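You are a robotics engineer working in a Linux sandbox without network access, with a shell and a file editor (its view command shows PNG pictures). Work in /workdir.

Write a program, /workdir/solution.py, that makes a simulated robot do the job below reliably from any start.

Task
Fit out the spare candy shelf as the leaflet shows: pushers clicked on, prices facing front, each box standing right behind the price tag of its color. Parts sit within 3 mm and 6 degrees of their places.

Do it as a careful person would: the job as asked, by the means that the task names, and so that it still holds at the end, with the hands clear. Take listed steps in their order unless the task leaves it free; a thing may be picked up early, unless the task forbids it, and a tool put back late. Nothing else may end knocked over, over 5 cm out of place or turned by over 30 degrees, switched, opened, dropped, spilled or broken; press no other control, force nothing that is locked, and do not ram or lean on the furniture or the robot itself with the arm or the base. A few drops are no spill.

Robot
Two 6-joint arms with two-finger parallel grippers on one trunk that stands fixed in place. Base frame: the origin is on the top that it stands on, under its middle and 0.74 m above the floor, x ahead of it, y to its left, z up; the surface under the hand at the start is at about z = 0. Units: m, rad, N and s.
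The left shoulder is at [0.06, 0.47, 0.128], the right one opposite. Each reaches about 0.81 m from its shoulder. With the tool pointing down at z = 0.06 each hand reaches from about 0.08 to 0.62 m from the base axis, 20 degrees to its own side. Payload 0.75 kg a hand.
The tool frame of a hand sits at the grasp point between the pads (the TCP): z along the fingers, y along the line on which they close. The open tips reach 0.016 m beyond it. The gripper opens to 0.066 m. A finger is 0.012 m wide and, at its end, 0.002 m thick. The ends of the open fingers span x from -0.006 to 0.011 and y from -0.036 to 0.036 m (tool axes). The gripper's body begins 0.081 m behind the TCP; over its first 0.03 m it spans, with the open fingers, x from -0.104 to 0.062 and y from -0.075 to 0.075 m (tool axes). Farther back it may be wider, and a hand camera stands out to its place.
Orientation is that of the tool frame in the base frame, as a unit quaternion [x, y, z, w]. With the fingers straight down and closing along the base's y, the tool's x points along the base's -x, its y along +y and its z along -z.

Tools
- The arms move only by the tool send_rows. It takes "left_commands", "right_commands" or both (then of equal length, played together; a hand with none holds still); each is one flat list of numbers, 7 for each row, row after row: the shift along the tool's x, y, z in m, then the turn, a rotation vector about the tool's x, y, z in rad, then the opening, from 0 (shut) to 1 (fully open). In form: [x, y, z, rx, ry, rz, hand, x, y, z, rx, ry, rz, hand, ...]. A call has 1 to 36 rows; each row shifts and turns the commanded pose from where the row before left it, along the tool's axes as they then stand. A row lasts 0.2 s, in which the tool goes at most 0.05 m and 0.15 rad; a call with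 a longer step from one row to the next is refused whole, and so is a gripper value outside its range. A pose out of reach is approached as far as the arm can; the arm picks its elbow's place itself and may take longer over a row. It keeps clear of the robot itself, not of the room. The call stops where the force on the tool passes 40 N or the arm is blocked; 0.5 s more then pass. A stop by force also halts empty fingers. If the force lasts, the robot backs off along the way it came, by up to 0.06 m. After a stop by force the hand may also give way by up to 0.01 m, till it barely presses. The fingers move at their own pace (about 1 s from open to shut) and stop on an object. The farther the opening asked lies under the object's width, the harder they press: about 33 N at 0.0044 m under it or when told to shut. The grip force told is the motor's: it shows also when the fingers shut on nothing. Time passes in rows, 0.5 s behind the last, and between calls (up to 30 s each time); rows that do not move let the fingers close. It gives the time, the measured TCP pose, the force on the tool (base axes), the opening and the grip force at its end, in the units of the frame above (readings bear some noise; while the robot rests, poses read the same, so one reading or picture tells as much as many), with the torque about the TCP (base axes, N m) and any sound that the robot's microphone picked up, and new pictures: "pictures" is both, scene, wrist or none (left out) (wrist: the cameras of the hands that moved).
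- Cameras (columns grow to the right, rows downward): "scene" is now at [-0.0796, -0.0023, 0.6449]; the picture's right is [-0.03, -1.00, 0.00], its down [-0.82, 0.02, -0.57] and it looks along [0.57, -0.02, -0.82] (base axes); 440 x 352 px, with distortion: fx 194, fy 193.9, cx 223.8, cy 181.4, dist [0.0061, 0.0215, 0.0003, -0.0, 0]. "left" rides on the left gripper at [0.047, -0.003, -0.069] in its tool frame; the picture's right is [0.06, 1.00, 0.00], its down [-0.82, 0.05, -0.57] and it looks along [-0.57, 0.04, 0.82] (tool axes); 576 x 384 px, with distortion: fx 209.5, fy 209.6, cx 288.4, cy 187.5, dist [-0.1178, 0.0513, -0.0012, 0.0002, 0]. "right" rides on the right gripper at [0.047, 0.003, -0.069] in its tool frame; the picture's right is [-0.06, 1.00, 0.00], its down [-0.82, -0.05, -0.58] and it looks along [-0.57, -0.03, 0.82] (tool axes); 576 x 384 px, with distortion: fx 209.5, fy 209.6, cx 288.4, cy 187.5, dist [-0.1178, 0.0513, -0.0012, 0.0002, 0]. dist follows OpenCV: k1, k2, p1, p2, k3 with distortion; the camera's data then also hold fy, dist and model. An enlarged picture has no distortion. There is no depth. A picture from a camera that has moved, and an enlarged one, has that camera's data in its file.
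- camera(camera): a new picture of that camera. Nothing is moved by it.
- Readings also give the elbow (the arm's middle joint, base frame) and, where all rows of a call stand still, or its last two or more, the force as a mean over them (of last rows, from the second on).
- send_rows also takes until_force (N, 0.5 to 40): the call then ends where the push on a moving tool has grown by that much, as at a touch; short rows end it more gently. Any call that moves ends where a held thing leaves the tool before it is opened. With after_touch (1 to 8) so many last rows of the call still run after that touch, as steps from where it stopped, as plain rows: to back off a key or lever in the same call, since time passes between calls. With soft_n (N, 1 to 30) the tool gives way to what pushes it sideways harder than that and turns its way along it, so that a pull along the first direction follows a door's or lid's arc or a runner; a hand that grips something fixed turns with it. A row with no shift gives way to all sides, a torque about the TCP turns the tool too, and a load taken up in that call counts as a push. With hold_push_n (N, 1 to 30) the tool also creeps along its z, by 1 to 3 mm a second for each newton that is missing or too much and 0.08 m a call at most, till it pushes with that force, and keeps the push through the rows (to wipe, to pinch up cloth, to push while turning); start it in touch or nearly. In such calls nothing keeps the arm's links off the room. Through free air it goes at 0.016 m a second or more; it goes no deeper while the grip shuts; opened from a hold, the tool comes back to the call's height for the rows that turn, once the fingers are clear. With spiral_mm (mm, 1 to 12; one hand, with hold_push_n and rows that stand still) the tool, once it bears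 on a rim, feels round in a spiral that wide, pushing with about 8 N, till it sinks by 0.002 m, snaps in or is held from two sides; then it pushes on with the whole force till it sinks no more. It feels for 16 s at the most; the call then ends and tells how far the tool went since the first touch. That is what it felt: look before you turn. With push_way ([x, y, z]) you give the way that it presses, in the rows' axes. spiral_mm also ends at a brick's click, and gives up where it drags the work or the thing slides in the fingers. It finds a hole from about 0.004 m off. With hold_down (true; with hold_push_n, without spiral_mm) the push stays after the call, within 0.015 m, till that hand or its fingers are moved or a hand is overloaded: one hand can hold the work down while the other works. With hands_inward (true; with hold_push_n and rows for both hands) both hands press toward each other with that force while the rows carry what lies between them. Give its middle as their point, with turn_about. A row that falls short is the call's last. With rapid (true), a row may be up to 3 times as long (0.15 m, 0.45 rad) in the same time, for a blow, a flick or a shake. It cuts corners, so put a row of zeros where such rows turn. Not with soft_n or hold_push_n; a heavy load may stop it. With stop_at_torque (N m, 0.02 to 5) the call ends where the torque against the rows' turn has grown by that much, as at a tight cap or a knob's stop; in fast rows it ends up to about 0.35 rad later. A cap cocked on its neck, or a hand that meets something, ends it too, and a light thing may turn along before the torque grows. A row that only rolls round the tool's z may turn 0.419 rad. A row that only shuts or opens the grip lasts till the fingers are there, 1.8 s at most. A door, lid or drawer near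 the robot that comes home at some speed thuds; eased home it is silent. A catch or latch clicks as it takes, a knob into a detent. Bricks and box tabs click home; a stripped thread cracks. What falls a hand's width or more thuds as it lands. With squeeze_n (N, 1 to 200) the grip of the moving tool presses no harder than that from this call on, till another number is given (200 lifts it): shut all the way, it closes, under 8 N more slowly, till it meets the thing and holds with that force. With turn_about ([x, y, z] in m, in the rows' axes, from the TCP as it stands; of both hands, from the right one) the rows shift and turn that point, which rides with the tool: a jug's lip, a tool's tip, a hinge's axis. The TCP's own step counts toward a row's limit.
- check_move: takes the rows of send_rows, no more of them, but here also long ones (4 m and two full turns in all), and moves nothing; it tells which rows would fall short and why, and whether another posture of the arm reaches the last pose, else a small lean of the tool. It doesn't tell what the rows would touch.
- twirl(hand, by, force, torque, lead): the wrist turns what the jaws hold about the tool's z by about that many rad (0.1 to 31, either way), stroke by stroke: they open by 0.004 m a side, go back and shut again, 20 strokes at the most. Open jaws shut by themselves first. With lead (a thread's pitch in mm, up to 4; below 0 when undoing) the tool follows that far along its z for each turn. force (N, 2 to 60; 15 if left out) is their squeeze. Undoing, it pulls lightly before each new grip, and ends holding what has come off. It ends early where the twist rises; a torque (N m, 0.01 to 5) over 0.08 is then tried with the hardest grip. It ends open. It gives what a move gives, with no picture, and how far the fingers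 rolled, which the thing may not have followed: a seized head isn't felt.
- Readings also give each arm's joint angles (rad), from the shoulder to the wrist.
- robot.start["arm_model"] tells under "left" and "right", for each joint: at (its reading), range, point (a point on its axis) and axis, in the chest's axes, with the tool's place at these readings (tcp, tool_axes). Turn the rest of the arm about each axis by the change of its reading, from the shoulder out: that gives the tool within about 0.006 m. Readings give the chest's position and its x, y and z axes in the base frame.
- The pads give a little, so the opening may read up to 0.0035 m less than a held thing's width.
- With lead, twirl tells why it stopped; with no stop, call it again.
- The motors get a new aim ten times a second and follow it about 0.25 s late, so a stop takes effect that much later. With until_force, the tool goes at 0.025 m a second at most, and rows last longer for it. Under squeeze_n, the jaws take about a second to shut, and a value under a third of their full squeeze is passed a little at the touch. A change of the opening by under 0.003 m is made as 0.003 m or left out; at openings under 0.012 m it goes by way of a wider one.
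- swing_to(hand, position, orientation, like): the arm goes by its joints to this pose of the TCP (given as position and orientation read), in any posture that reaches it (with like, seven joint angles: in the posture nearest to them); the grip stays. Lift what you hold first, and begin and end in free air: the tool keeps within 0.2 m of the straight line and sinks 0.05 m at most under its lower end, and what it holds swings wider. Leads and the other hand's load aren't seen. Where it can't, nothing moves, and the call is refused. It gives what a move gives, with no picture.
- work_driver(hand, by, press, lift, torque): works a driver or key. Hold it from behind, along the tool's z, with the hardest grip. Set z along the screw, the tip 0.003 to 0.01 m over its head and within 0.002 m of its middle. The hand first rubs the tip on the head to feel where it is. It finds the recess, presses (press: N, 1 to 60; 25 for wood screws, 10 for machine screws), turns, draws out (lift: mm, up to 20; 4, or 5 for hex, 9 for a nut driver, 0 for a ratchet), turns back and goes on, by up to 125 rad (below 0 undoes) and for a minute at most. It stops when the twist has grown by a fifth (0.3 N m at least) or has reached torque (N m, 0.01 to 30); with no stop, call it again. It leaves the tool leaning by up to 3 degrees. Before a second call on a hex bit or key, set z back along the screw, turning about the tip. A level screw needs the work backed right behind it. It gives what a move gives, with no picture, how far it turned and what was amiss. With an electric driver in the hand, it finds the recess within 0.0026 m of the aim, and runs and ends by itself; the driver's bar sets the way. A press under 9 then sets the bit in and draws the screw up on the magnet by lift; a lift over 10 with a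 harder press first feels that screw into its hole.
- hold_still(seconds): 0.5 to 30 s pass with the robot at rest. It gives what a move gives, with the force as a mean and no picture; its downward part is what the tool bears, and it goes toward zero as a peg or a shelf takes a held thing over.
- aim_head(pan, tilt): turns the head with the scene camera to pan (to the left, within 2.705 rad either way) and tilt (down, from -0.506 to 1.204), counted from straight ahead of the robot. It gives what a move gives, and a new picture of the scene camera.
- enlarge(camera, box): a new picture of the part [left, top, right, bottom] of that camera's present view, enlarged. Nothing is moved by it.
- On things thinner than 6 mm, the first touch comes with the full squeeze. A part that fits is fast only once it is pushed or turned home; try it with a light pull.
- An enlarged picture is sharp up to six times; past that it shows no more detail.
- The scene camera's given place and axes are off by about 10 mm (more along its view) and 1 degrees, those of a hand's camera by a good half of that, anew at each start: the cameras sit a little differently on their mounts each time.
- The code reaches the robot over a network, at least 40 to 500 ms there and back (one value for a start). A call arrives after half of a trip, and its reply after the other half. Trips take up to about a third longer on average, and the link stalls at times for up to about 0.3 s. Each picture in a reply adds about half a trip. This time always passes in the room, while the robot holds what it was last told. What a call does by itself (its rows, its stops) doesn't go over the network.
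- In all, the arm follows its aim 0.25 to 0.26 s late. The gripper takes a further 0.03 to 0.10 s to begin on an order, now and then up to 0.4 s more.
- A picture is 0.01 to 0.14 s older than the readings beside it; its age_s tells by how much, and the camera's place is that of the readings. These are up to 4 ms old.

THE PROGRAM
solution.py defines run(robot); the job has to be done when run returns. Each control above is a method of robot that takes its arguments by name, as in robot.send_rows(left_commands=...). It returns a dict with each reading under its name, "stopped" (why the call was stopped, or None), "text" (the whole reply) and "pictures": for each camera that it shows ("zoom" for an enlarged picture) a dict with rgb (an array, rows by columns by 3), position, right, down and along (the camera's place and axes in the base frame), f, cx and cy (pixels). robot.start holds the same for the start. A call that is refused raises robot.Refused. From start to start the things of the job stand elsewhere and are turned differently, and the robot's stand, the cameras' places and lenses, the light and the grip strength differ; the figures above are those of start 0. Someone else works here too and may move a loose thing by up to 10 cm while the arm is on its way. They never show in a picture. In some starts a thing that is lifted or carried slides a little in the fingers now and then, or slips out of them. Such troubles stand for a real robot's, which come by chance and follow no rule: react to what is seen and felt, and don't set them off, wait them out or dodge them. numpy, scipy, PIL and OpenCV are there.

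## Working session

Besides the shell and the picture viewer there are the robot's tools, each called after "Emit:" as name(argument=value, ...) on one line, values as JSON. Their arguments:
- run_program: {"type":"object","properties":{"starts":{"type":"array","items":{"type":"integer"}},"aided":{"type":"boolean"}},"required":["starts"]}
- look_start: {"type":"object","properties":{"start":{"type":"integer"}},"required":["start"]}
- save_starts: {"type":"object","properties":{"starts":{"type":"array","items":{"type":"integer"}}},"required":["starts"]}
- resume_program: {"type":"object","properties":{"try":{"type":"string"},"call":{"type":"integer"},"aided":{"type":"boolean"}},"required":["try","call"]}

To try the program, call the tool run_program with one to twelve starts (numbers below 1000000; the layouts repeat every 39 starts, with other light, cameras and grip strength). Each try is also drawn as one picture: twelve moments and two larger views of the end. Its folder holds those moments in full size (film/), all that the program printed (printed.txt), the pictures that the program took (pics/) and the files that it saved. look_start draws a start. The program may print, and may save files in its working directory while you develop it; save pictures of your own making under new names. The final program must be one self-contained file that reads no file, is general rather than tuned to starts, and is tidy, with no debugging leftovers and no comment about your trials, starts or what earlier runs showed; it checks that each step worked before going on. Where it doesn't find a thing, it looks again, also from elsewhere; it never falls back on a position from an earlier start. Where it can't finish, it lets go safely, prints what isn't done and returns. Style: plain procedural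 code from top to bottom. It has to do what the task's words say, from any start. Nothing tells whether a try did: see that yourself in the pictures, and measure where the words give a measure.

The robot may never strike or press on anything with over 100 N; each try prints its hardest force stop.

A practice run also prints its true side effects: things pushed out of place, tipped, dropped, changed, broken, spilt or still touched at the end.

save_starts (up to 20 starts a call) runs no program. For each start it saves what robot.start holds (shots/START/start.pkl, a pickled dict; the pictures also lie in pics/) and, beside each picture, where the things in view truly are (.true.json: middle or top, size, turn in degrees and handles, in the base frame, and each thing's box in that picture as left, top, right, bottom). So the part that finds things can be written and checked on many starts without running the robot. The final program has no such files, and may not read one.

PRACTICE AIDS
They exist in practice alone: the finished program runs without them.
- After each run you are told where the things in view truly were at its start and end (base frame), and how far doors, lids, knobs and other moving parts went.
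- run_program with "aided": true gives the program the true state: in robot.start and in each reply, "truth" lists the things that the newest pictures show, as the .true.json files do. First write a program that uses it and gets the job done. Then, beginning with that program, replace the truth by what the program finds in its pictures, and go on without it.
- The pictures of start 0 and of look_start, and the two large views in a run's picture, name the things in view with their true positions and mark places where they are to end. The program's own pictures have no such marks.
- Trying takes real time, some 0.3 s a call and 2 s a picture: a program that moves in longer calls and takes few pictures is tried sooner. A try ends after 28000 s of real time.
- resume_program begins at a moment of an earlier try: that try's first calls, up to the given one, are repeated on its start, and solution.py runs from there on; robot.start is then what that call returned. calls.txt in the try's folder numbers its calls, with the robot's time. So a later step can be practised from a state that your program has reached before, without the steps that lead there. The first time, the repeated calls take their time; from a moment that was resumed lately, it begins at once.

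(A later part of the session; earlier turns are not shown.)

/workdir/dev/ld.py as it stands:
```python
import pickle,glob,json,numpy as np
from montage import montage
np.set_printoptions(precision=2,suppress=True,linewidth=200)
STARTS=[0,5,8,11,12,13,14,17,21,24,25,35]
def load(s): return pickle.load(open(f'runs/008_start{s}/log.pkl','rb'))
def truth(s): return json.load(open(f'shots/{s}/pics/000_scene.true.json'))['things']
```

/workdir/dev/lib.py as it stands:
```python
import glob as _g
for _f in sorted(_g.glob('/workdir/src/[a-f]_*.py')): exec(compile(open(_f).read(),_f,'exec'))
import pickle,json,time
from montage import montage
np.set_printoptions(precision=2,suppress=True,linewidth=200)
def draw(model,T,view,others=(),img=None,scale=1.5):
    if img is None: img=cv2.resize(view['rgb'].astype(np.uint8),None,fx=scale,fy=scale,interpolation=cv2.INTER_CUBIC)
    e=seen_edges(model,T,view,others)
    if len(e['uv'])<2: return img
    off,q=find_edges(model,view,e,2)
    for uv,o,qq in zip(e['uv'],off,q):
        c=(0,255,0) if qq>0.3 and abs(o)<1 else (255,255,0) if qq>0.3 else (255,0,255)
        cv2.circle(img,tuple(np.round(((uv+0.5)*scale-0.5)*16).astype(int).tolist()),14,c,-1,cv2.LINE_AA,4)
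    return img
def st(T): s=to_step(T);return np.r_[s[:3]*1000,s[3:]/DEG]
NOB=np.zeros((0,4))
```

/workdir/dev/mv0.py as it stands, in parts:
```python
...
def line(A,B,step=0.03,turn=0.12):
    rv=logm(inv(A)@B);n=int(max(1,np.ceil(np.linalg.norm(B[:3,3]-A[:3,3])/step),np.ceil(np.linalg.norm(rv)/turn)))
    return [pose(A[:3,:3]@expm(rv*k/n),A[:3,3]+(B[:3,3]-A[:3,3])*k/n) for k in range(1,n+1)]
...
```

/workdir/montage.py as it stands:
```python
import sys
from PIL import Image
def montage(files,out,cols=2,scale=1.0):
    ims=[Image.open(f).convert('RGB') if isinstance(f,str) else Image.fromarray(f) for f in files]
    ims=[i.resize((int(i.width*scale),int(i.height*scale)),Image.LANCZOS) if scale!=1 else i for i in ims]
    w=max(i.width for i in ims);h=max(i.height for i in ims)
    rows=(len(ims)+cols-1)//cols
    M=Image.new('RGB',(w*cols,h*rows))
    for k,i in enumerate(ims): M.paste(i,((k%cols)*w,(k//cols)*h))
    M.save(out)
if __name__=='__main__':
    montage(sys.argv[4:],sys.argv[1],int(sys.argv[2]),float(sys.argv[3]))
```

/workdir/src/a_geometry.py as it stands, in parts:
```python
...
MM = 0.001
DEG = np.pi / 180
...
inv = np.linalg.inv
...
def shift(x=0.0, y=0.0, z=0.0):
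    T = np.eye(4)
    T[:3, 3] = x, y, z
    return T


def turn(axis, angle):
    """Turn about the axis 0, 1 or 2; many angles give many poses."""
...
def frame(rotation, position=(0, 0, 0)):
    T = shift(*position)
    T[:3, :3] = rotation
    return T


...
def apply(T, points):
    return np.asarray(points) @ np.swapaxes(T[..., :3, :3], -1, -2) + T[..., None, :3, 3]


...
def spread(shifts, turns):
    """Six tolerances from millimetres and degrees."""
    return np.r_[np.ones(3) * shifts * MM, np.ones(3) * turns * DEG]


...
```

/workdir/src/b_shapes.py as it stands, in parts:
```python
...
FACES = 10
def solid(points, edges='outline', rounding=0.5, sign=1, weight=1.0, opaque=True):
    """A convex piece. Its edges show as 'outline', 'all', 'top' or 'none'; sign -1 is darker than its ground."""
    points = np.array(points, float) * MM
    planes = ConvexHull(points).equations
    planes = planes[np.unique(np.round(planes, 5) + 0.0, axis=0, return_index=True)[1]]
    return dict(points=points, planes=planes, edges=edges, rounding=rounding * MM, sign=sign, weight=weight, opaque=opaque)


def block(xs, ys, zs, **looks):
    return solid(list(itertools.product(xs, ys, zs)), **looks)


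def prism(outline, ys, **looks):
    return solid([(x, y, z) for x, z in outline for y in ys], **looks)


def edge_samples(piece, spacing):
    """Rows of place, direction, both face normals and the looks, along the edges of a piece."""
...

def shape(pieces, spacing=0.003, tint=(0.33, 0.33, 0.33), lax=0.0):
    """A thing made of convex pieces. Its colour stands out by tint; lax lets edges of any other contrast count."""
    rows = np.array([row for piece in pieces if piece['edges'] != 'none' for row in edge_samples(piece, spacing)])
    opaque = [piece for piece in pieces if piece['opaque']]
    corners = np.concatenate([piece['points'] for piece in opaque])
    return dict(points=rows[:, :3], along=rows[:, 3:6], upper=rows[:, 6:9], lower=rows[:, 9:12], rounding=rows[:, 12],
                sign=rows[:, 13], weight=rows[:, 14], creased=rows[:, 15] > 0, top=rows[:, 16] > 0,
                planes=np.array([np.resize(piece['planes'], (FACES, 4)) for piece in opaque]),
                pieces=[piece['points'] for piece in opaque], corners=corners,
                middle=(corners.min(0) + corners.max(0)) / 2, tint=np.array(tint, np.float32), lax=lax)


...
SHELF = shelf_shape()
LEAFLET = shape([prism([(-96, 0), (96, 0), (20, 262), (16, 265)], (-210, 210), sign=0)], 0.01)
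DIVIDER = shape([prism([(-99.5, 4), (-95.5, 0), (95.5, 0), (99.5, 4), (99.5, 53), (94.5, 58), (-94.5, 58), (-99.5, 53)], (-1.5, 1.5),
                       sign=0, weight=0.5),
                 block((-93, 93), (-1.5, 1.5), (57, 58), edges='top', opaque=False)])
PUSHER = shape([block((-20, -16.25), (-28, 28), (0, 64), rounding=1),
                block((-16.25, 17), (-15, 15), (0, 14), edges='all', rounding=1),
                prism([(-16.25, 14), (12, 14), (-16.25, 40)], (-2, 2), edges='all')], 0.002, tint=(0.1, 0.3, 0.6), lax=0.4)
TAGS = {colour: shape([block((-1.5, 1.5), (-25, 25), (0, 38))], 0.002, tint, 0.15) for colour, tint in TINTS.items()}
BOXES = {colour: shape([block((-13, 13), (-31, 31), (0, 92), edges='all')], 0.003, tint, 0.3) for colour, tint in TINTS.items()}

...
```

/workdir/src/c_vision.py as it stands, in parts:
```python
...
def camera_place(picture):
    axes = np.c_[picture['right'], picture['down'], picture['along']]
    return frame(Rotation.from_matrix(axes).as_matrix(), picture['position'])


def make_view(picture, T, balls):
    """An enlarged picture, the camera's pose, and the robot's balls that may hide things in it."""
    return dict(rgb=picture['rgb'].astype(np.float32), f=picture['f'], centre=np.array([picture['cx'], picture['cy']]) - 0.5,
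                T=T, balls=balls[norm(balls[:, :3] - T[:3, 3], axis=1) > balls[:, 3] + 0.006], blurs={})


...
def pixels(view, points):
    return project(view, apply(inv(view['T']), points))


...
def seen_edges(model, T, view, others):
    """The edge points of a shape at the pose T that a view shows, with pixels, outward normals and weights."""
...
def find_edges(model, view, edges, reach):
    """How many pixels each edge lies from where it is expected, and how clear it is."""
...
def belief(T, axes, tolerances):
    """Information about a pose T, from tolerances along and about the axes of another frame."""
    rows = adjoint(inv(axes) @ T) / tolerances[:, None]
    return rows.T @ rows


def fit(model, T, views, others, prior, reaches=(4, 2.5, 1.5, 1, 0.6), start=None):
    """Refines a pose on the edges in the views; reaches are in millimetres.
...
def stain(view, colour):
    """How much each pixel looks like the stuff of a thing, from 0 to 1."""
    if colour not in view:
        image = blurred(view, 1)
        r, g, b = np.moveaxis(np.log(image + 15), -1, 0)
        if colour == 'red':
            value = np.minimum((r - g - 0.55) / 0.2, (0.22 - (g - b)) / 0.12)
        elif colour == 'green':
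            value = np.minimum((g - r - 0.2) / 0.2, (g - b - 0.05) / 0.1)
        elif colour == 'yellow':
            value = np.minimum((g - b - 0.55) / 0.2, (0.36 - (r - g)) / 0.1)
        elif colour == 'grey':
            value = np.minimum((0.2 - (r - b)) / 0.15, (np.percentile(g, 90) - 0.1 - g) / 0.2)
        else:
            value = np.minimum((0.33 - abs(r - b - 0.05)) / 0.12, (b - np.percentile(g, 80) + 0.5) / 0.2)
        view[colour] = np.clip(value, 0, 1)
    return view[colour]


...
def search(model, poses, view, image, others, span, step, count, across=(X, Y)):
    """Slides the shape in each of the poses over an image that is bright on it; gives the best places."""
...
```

View /workdir/m1.png

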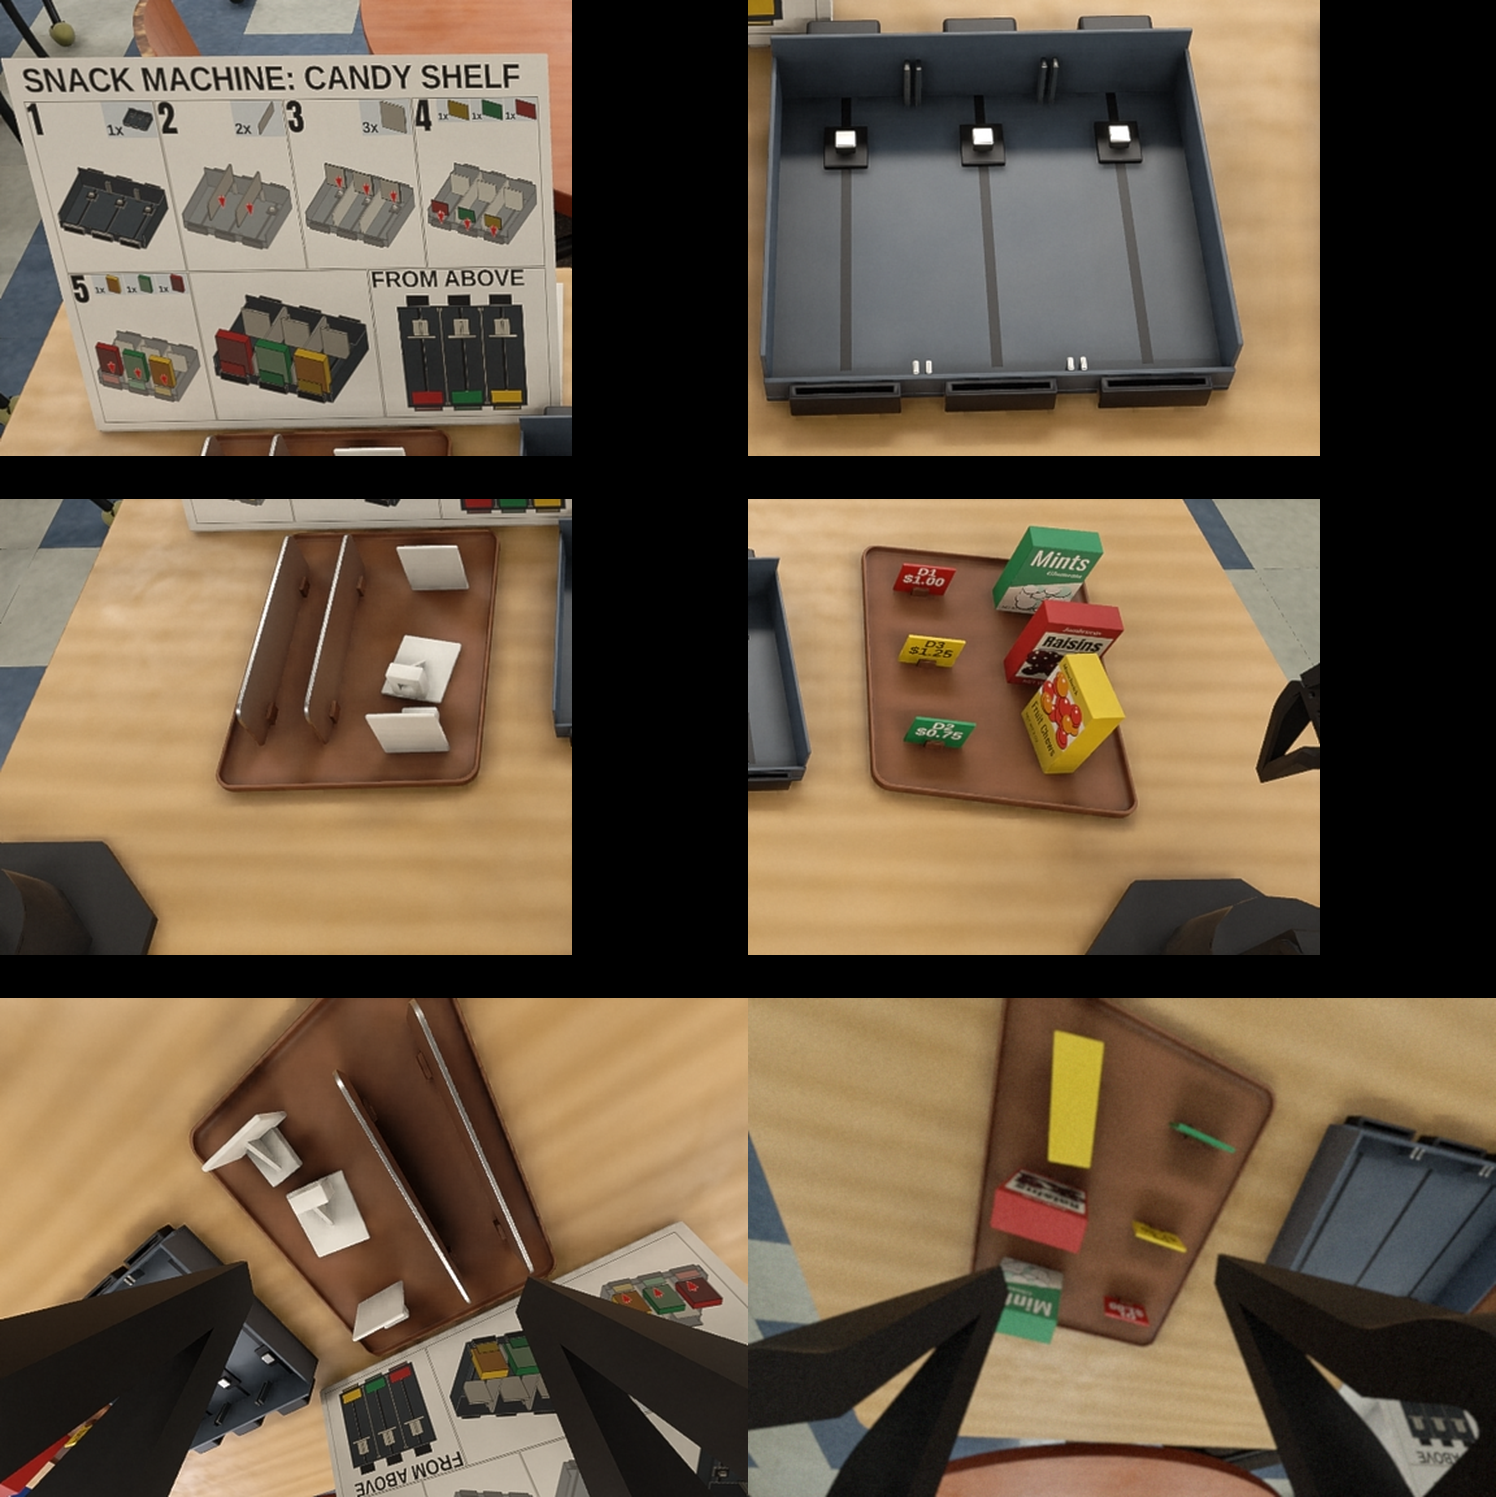

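```bash
cd /workdir && python3 montage.py m1.png 3 1.0 runs/006_start0/pics/{246,250,254,258,263,267,271,276}_zoom.png; cat runs/006_start0/pics/246_zoom.json
```

```text
{"position": [0.2272, 0.2079, 0.1573], "right": [0.7004, 0.5886, 0.4036], "down": [0.2203, -0.7162, 0.6622], "along": [0.6789, -0.3749, -0.6313], "f": 790.4, "cx": 289.6, "cy": 495.3, "age_s": 0.025}
```

View /workdir/m1.png

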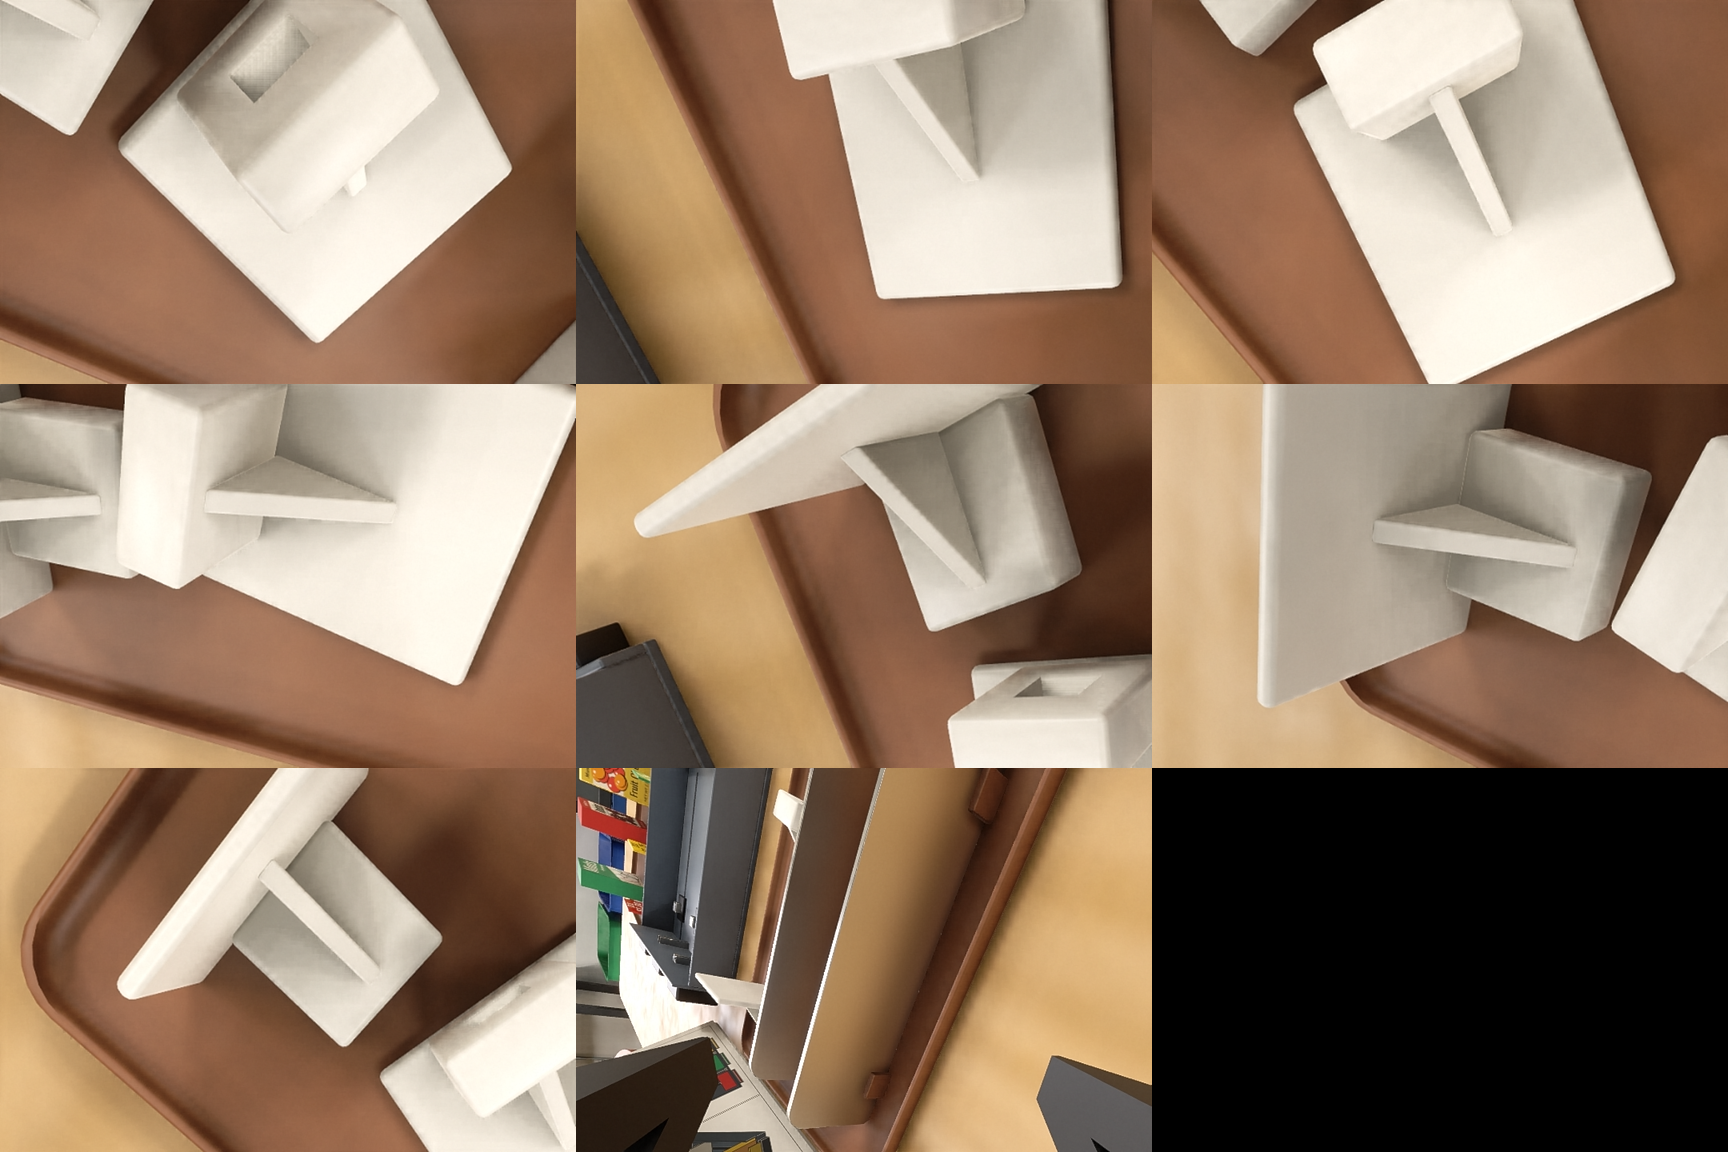

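```bash
cd /workdir && cat > dev/t7.py <<'E'
exec(open('dev/lib.py').read());exec(open('dev/ld.py').read())
from PIL import Image
def ldv(n):
    j=json.load(open(f'runs/006_start0/pics/{n}_zoom.json'));j['rgb']=np.array(Image.open(f'runs/006_start0/pics/{n}_zoom.png').convert('RGB'))
    return make_view(j,camera_place(j),NOB)
V=[ldv(n) for n in (246,250,254,258,263,267,271)]
def mk(p):
    th,bl,bw,bh,rl,rh,rw,ro=p
    return shape([block((0,th),(-28,28),(0,64),rounding=ro),block((th,bl),(-bw,bw),(0,bh),edges='all',rounding=ro),prism([(th,bh),(rl,bh),(th,rh)],(-rw,rw),edges='all')],0.001,tint=(0.1,0.3,0.6),lax=1.0)
p0=np.array([4,36,15,14,32,40,2,1.0])
M=mk(p0)
lie=turn(1,-np.pi/2)
Ts=[]
for k,v in enumerate(V):
    c=np.array([0.324,0.195,0.004]) if k<4 else np.array([0.258,0.188,0.004])
    base=(shift(0.032)@lie if k<4 else shift(-0.018))
    poses=[shift(*c)@turn(2,a*DEG)@base for a in range(0,360,4)]
    C=search(M,poses,v,stain(v,'white')*2,(),0.03,0.0015,8)
    R=[fit(M,T,[v],(),belief(T,T,spread(10,5)),(5,4,3,2,1.5,1,0.6)) for T in C]
    T,sh,I=max(R,key=lambda r:r[1]);print(k,sh,st(T));Ts.append(T)
pickle.dump(Ts,open('/tmp/Ts.pkl','wb'))
montage([draw(M,T,v,scale=1) for T,v in zip(Ts,V)],'m1.png',3)
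E
python3 dev/t7.py
```

```text
0 0.7669681780718445 [291.62 209.52  18.74 120.42 -15.84 122.49]
1 0.757266291004092 [291.41 218.56  10.5  120.39 -15.85 122.85]
2 0.8994559049586665 [297.73 212.15  17.92 119.71 -15.56 123.03]
3 0.5279714310723977 [365.31 198.42   3.26 -10.97 -85.31  -8.1 ]
4 0.744166836121759 [239.23 206.12   8.92   2.03  -1.27  -1.16]
5 0.7366748456304585 [253.54 201.52  10.89   1.25  -2.18  -1.45]
6 0.8256934469095372 [246.58 198.53  18.69   1.47  -1.27  -0.89]
```

View /workdir/m1.png

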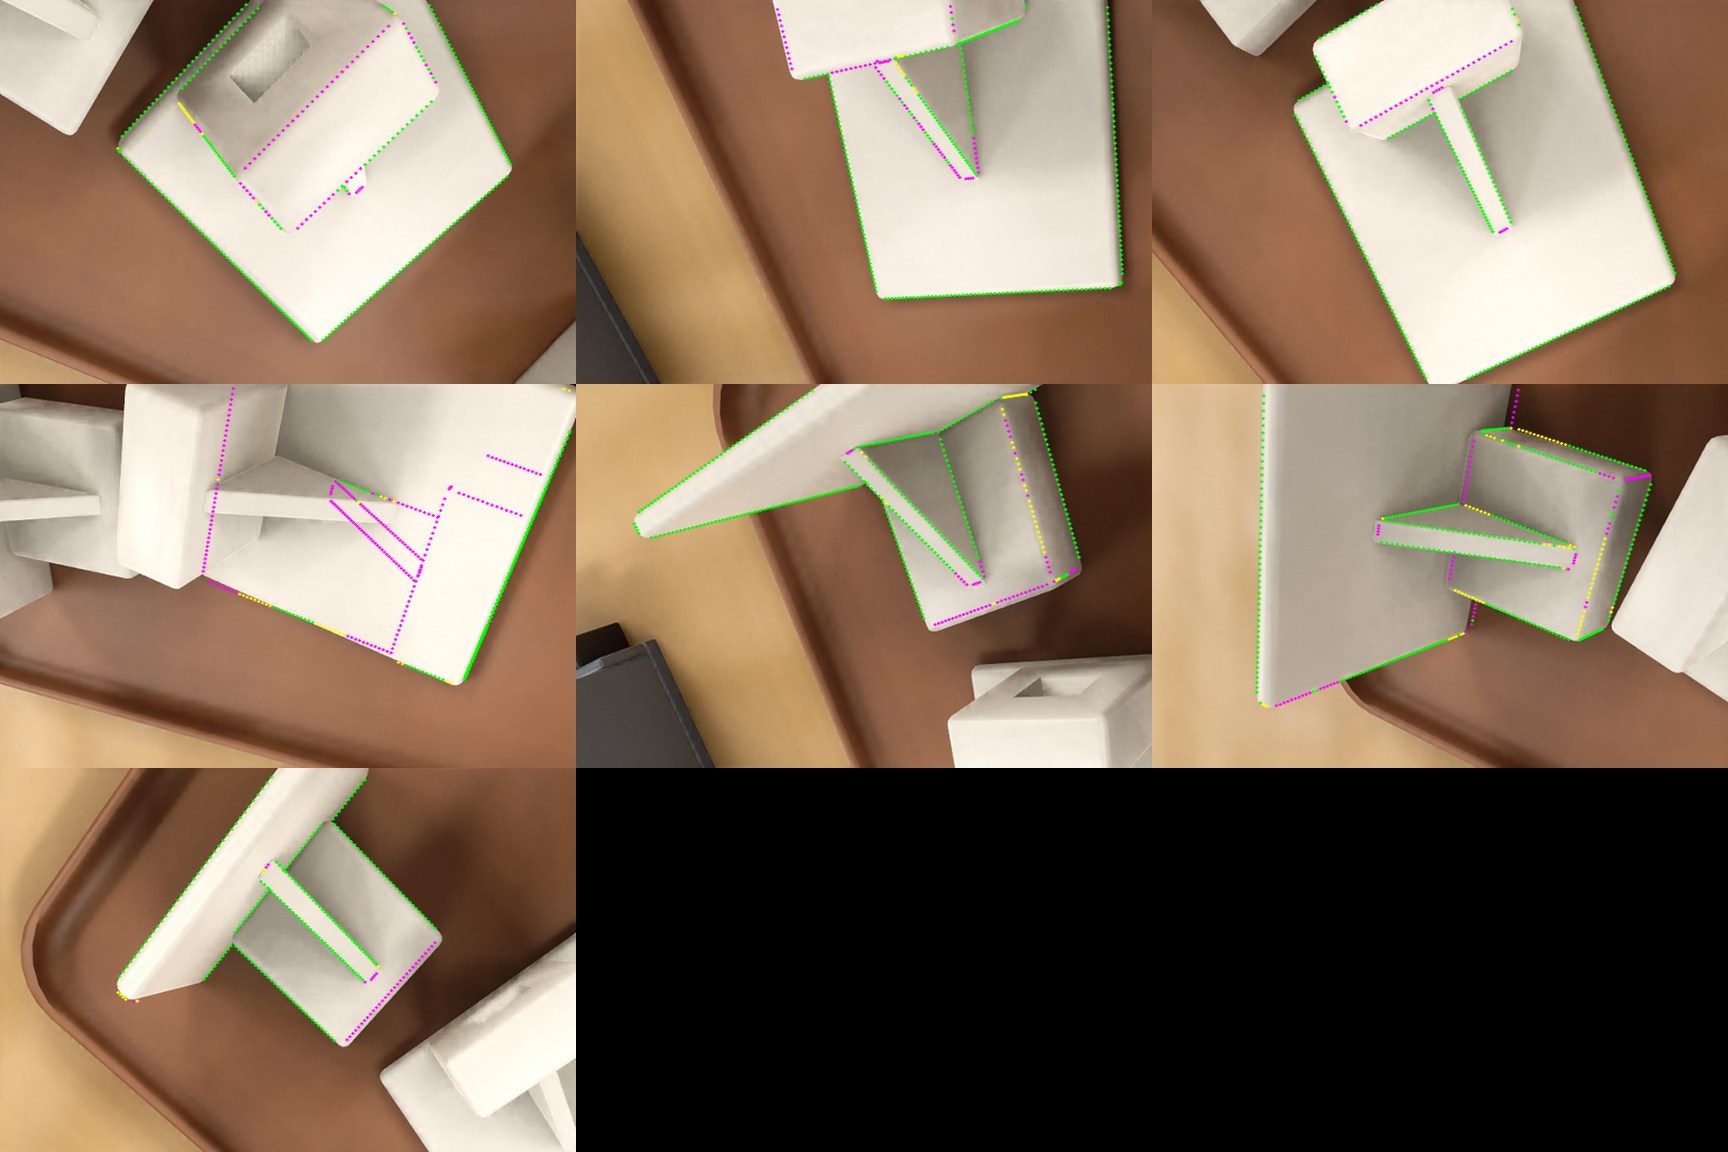

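```bash
cd /workdir && cat > dev/t8.py <<'E'
exec(open('dev/t7.py').read().split('Ts=[]')[0])
Ts=pickle.load(open('/tmp/Ts.pkl','rb'))
K=[0,1,2,4,5,6]
def score(p):
    M=mk(p);R=[fit(M,Ts[k],[V[k]],(),belief(Ts[k],Ts[k],spread(10,5)),(1.5,1,0.6,0.5)) for k in K]
    tot=0
    for k,(T,sh,I) in zip(K,R):
        e=seen_edges(M,T,V[k],());o,c=find_edges(M,V[k],e,4);tot+=(e['weight']*c*np.exp(-(o/1.0)**2)).sum()/e['weight'].sum()
    return tot,R
p=p0.copy();b,R=score(p)
for step in (0.4,0.2,0.1):
  for it in range(2):
    for i in range(len(p)):
        for s in (step,-step):
            q=p.copy();q[i]+=s;c,r=score(q)
            if c>b: b,p,R=c,q,r
  print(step,b,p)
T=R[0][0];v=V[0]
img=cv2.resize(v['rgb'].astype(np.uint8)[0:130,200:350],None,fx=7,fy=7,interpolation=cv2.INTER_CUBIC)
for x in np.arange(10,31,2):
  for y in np.arange(-10,11,2):
    uv=pixels(v,apply(T,[[x*MM,y*MM,0]]))[0];uv=(uv-[200,0]+0.5)*7
    cv2.circle(img,tuple(np.round(uv).astype(int).tolist()),4 if (x,y)==(20,0) else 2,(255,0,0),-1)
montage([img],'m1.png',1)
E
python3 dev/t8.py
```

```text
0.4 4.833939958203254 [ 3.6 36.8 15.  14.  31.6 40.   2.   1.4]
0.2 4.996264860787725 [ 3.8 36.8 15.  14.  31.6 40.2  2.   1.6]
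0.1 5.009777870109749 [ 3.8 36.8 15.  14.  31.6 40.2  2.   1.5]
```

View /workdir/m1.png

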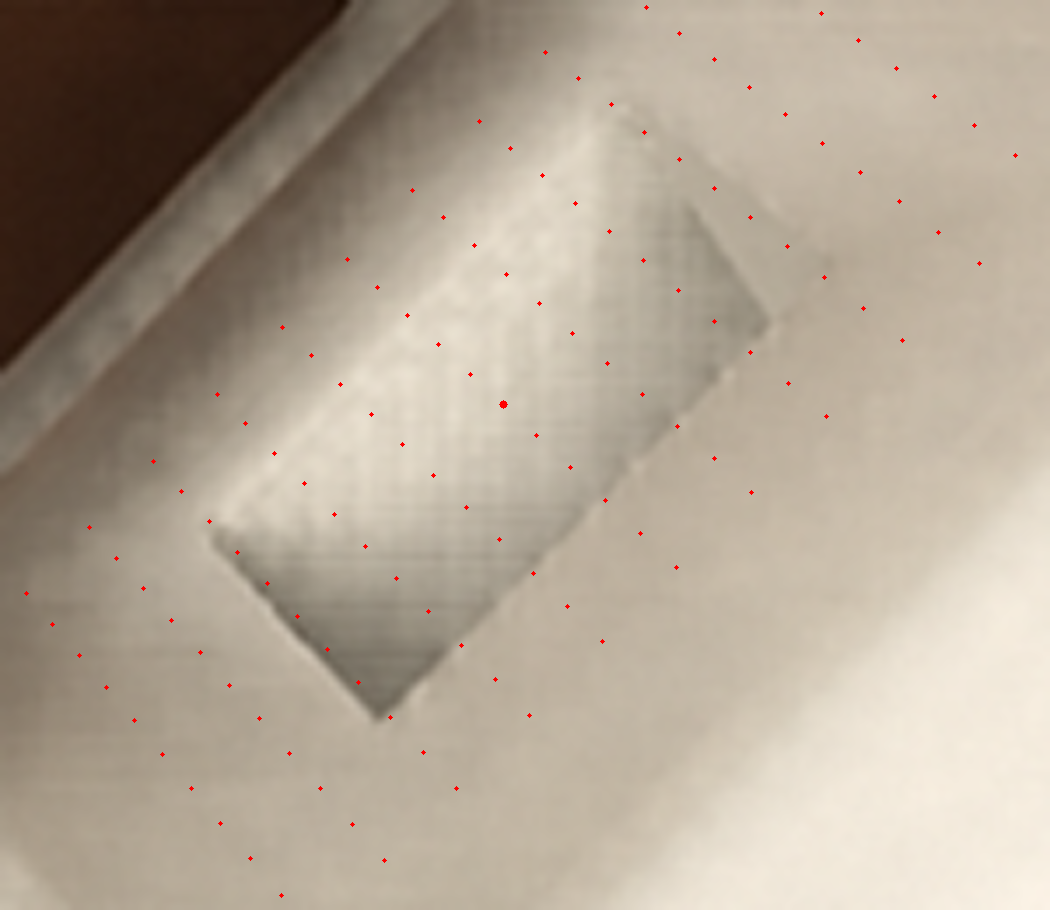

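```bash
cd /workdir && python3 - <<'E'
import re
s=open('src/b_shapes.py').read()
a=s.index('PUSHER = ');b=s.index('TAGS = ')
s=s[:a]+'''PUSHER = shape([block((-20.2, -16.4), (-28, 28), (0, 64), rounding=1.4),
                block((-16.4, 16.5), (-15, 15), (0, 14), edges='all', rounding=1.4),
                prism([(-16.4, 14), (11.4, 14), (-16.4, 40.2)], (-2, 2), edges='all')], 0.002, tint=(0.1, 0.3, 0.6), lax=0.4)
'''+s[b:]
open('src/b_shapes.py','w').write(s)
E
cat > dev/t9.py <<'E'
exec(open('dev/lib.py').read());exec(open('dev/ld.py').read())
SC=pickle.load(open('scene.pkl','rb'))
P=np.full((900,900,3),255,np.uint8)
def xy(a,b): return np.c_[450+a*300,600-b*300].astype(int)
for g in np.arange(-1.5,2.01,0.25):
    cv2.line(P,tuple(xy(np.array([g]),np.array([-2]))[0].tolist()),tuple(xy(np.array([g]),np.array([3]))[0].tolist()),(200,200,200) if g else (0,0,0),1)
    cv2.line(P,tuple(xy(np.array([-2]),np.array([g]))[0].tolist()),tuple(xy(np.array([3]),np.array([g]))[0].tolist()),(200,200,200) if g else (0,0,0),1)
Q=P.copy();rng=np.random.default_rng(0)
for s in STARTS:
    L,start=load(s)
    for tag,cam,p,r in L:
        if tag=='boxes' or tag=='rtray' or (tag=='tray' and cam=='right'):
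            im=cv2.GaussianBlur(p['rgb'].astype(np.float32),(0,0),0.8)
            flat=(cv2.GaussianBlur((im**2).sum(2),(0,0),1.5)-(cv2.GaussianBlur(im,(0,0),1.5)**2).sum(2))<60
            px=im[flat&(im.max(2)>45)];px=px[rng.choice(len(px),6000)]
            r_,g_,b_=np.log(px+15).T
            for (u,v),c in zip(xy(r_-g_,g_-b_),px):
                if 0<=u<900 and 0<=v<900: (P if cam=='scene' else Q)[v,u]=c
montage([P[100:750,100:],Q[100:750,100:]],'m1.png',2)
print(start['pictures']['left'].keys())
E
python3 dev/t9.py
```

```text
dict_keys(['position', 'right', 'down', 'along', 'f', 'cx', 'cy', 'fy', 'dist', 'model', 'age_s', 'rgb'])
```

View /workdir/m1.png

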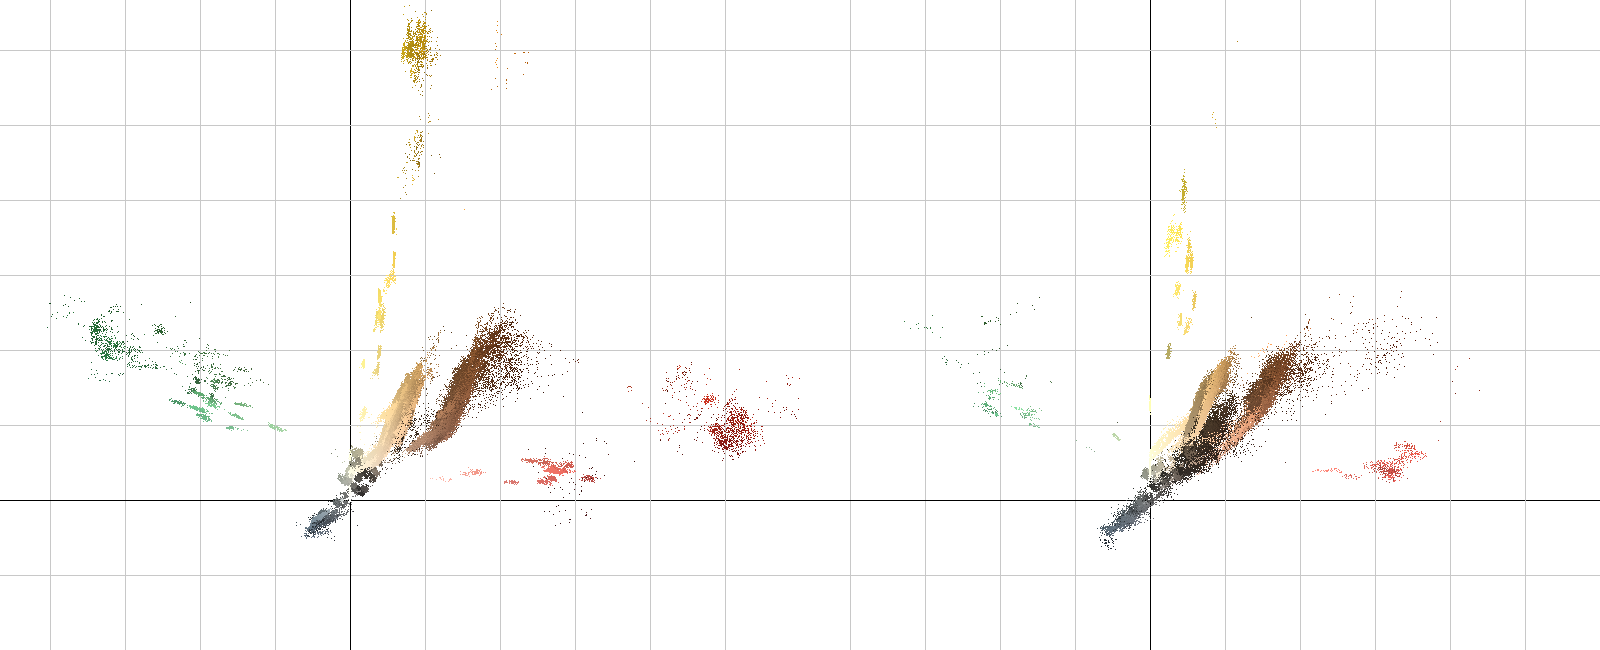

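```bash
cd /workdir && python3 - <<'E'
s=open('src/c_vision.py').read()
a=s.index("        if colour == 'red':");b=s.index("        elif colour == 'grey':")
s=s[:a]+'''        warm, sunny = r - g, g - b
        if colour == 'red':
            value = np.minimum(warm - 1.6 * sunny - 0.05, warm - 0.15) / 0.15
        elif colour == 'green':
            value = np.minimum(-warm - 0.08, sunny - 0.04) / 0.12
        elif colour == 'yellow':
            value = np.minimum(np.minimum(sunny - 2 * warm - 0.08, sunny - 0.18), 2 * warm + 0.25) / 0.15
'''+s[b:]
open('src/c_vision.py','w').write(s)
s=open('src/b_shapes.py').read()
a=s.index('def shape(');b=s.index('LANES = ')
s=s[:a]+'''def rest_poses(corners, middle):
    """Upright first, then the other ways in which a thing lies firmly on a level top, its middle over the origin."""
    planes = solid(corners / MM)['planes']
    poses = [shift(*-middle[:2])]
    for plane in planes[abs(planes[:, 2]) < 0.99]:
        height = -(plane[:3] @ middle + plane[3])
        if np.sort(-(planes[:, :3] @ middle + planes[:, 3]) / np.maximum(planes[:, :3] @ plane[:3], 1e-6))[0] > height - 1e-6:
            R = Rotation.align_vectors([-Z], [plane[:3]])[0].as_matrix()
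            pose = frame(R, height * Z - R @ middle)
            foot = apply(pose, corners)
            if np.linalg.svd(foot[foot[:, 2] < 1e-5, :2])[1][1] > 0.2 * height:
                poses.append(pose)
    return poses


def shape(pieces, spacing=0.003, colour='white', tint=(0.33, 0.33, 0.33), lax=0.0):
    """A thing made of convex pieces. Its colour stands out by tint; lax lets edges of any other contrast count."""
    rows = np.array([row for piece in pieces if piece['edges'] != 'none' for row in edge_samples(piece, spacing)])
    opaque = [piece for piece in pieces if piece['opaque']]
    corners = np.concatenate([piece['points'] for piece in opaque])
    middle = np.average([piece['points'].mean(0) for piece in opaque], 0, [ConvexHull(piece['points']).volume for piece in opaque])
    return dict(points=rows[:, :3], along=rows[:, 3:6], upper=rows[:, 6:9], lower=rows[:, 9:12], rounding=rows[:, 12],
                sign=rows[:, 13], weight=rows[:, 14], creased=rows[:, 15] > 0, top=rows[:, 16] > 0,
                planes=np.array([np.resize(piece['planes'], (FACES, 4)) for piece in opaque]),
                pieces=[piece['points'] for piece in opaque], corners=corners, middle=middle,
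                rests=rest_poses(corners, middle), colour=colour, tint=np.array(tint, np.float32), lax=lax)


'''+s[b:]
s=s.replace("0.002, tint, 0.15)","0.002, colour, tint, 0.15)").replace("0.003, tint, 0.3)","0.003, colour, tint, 0.3)")
s=s.replace("LEAFLET = shape([prism([(-96, 0), (96, 0), (20, 262), (16, 265)], (-210, 210), sign=0)], 0.01)","LEAFLET = shape([prism([(0, 0), (3, 0), (128, 264), (125, 265)], (-210, 210))], 0.008, tint=(0.0, 0.3, 0.7), lax=0.5)")
open('src/b_shapes.py','w').write(s)
E
cat > dev/t10.py <<'E'
exec(open('dev/lib.py').read());exec(open('dev/ld.py').read())
for n,m in (('div',DIVIDER),('push',PUSHER),('tag',TAGS['red']),('box',BOXES['red'])): print(n,m['middle']*1000,[np.round(-T[2,:3],2).tolist() for T in m['rests']])
SC=pickle.load(open('scene.pkl','rb'));ims=[]
for s in STARTS[::2]:
    L,start=load(s);p={x[0]:x[2] for x in L if x[1]=='scene'}
    v=make_view(p['leaflet'],SC[s]['cam'],NOB);S=SC[s]['S']
    C=search(LEAFLET,[S@shift(0.146,0.299)@turn(2,a*DEG) for a in range(-6,7,3)],v,stain(v,'white'),(),0.03,0.004,3)
    R=[fit(LEAFLET,T,[v],(),belief(T,T,spread([20,20,1],[.2,2,5])),(10,8,6,4,3,2)) for T in C]
    T,sh,I=max(R,key=lambda r:r[1]);print(s,sh,st(inv(S)@T));ims.append(draw(LEAFLET,T,v,scale=1.2))
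montage(ims,'m1.png',3)
E
python3 dev/t10.py
```

```text
div [-0.    0.   28.75] [[-0.0, -0.0, -1.0], [-0.0, -1.0, -0.0], [0.0, 1.0, -0.0]]
push [-8.96  0.   19.58] [[-0.0, -0.0, -1.0], [-1.0, -0.0, -0.0], [0.37, -0.93, -0.0], [0.37, 0.93, -0.0], [0.84, -0.0, 0.55]]
tag [-0.  0. 19.] [[-0.0, -0.0, -1.0], [-1.0, -0.0, -0.0], [1.0, -0.0, -0.0]]
box [-0.  0. 46.] [[-0.0, -0.0, -1.0], [-1.0, -0.0, -0.0], [-0.0, -1.0, -0.0], [0.0, 1.0, -0.0], [1.0, -0.0, -0.0]]
0 0.6103700603543357 [145.81 300.44   0.47   0.27   4.21   0.33]
8 0.5930555173234927 [146.61 301.23   0.25   0.26   4.22   0.33]
12 0.6724603586680485 [145.78 300.66   0.01   0.23   4.31   0.21]
14 0.48103568063935087 [142.73 287.98  -0.47   0.04   1.89   0.18]
21 0.5729244603798689 [146.96 299.16   0.04   0.14   3.33   0.16]
25 0.6185803946764502 [146.22 301.3    0.46   0.35   4.41   0.36]
```

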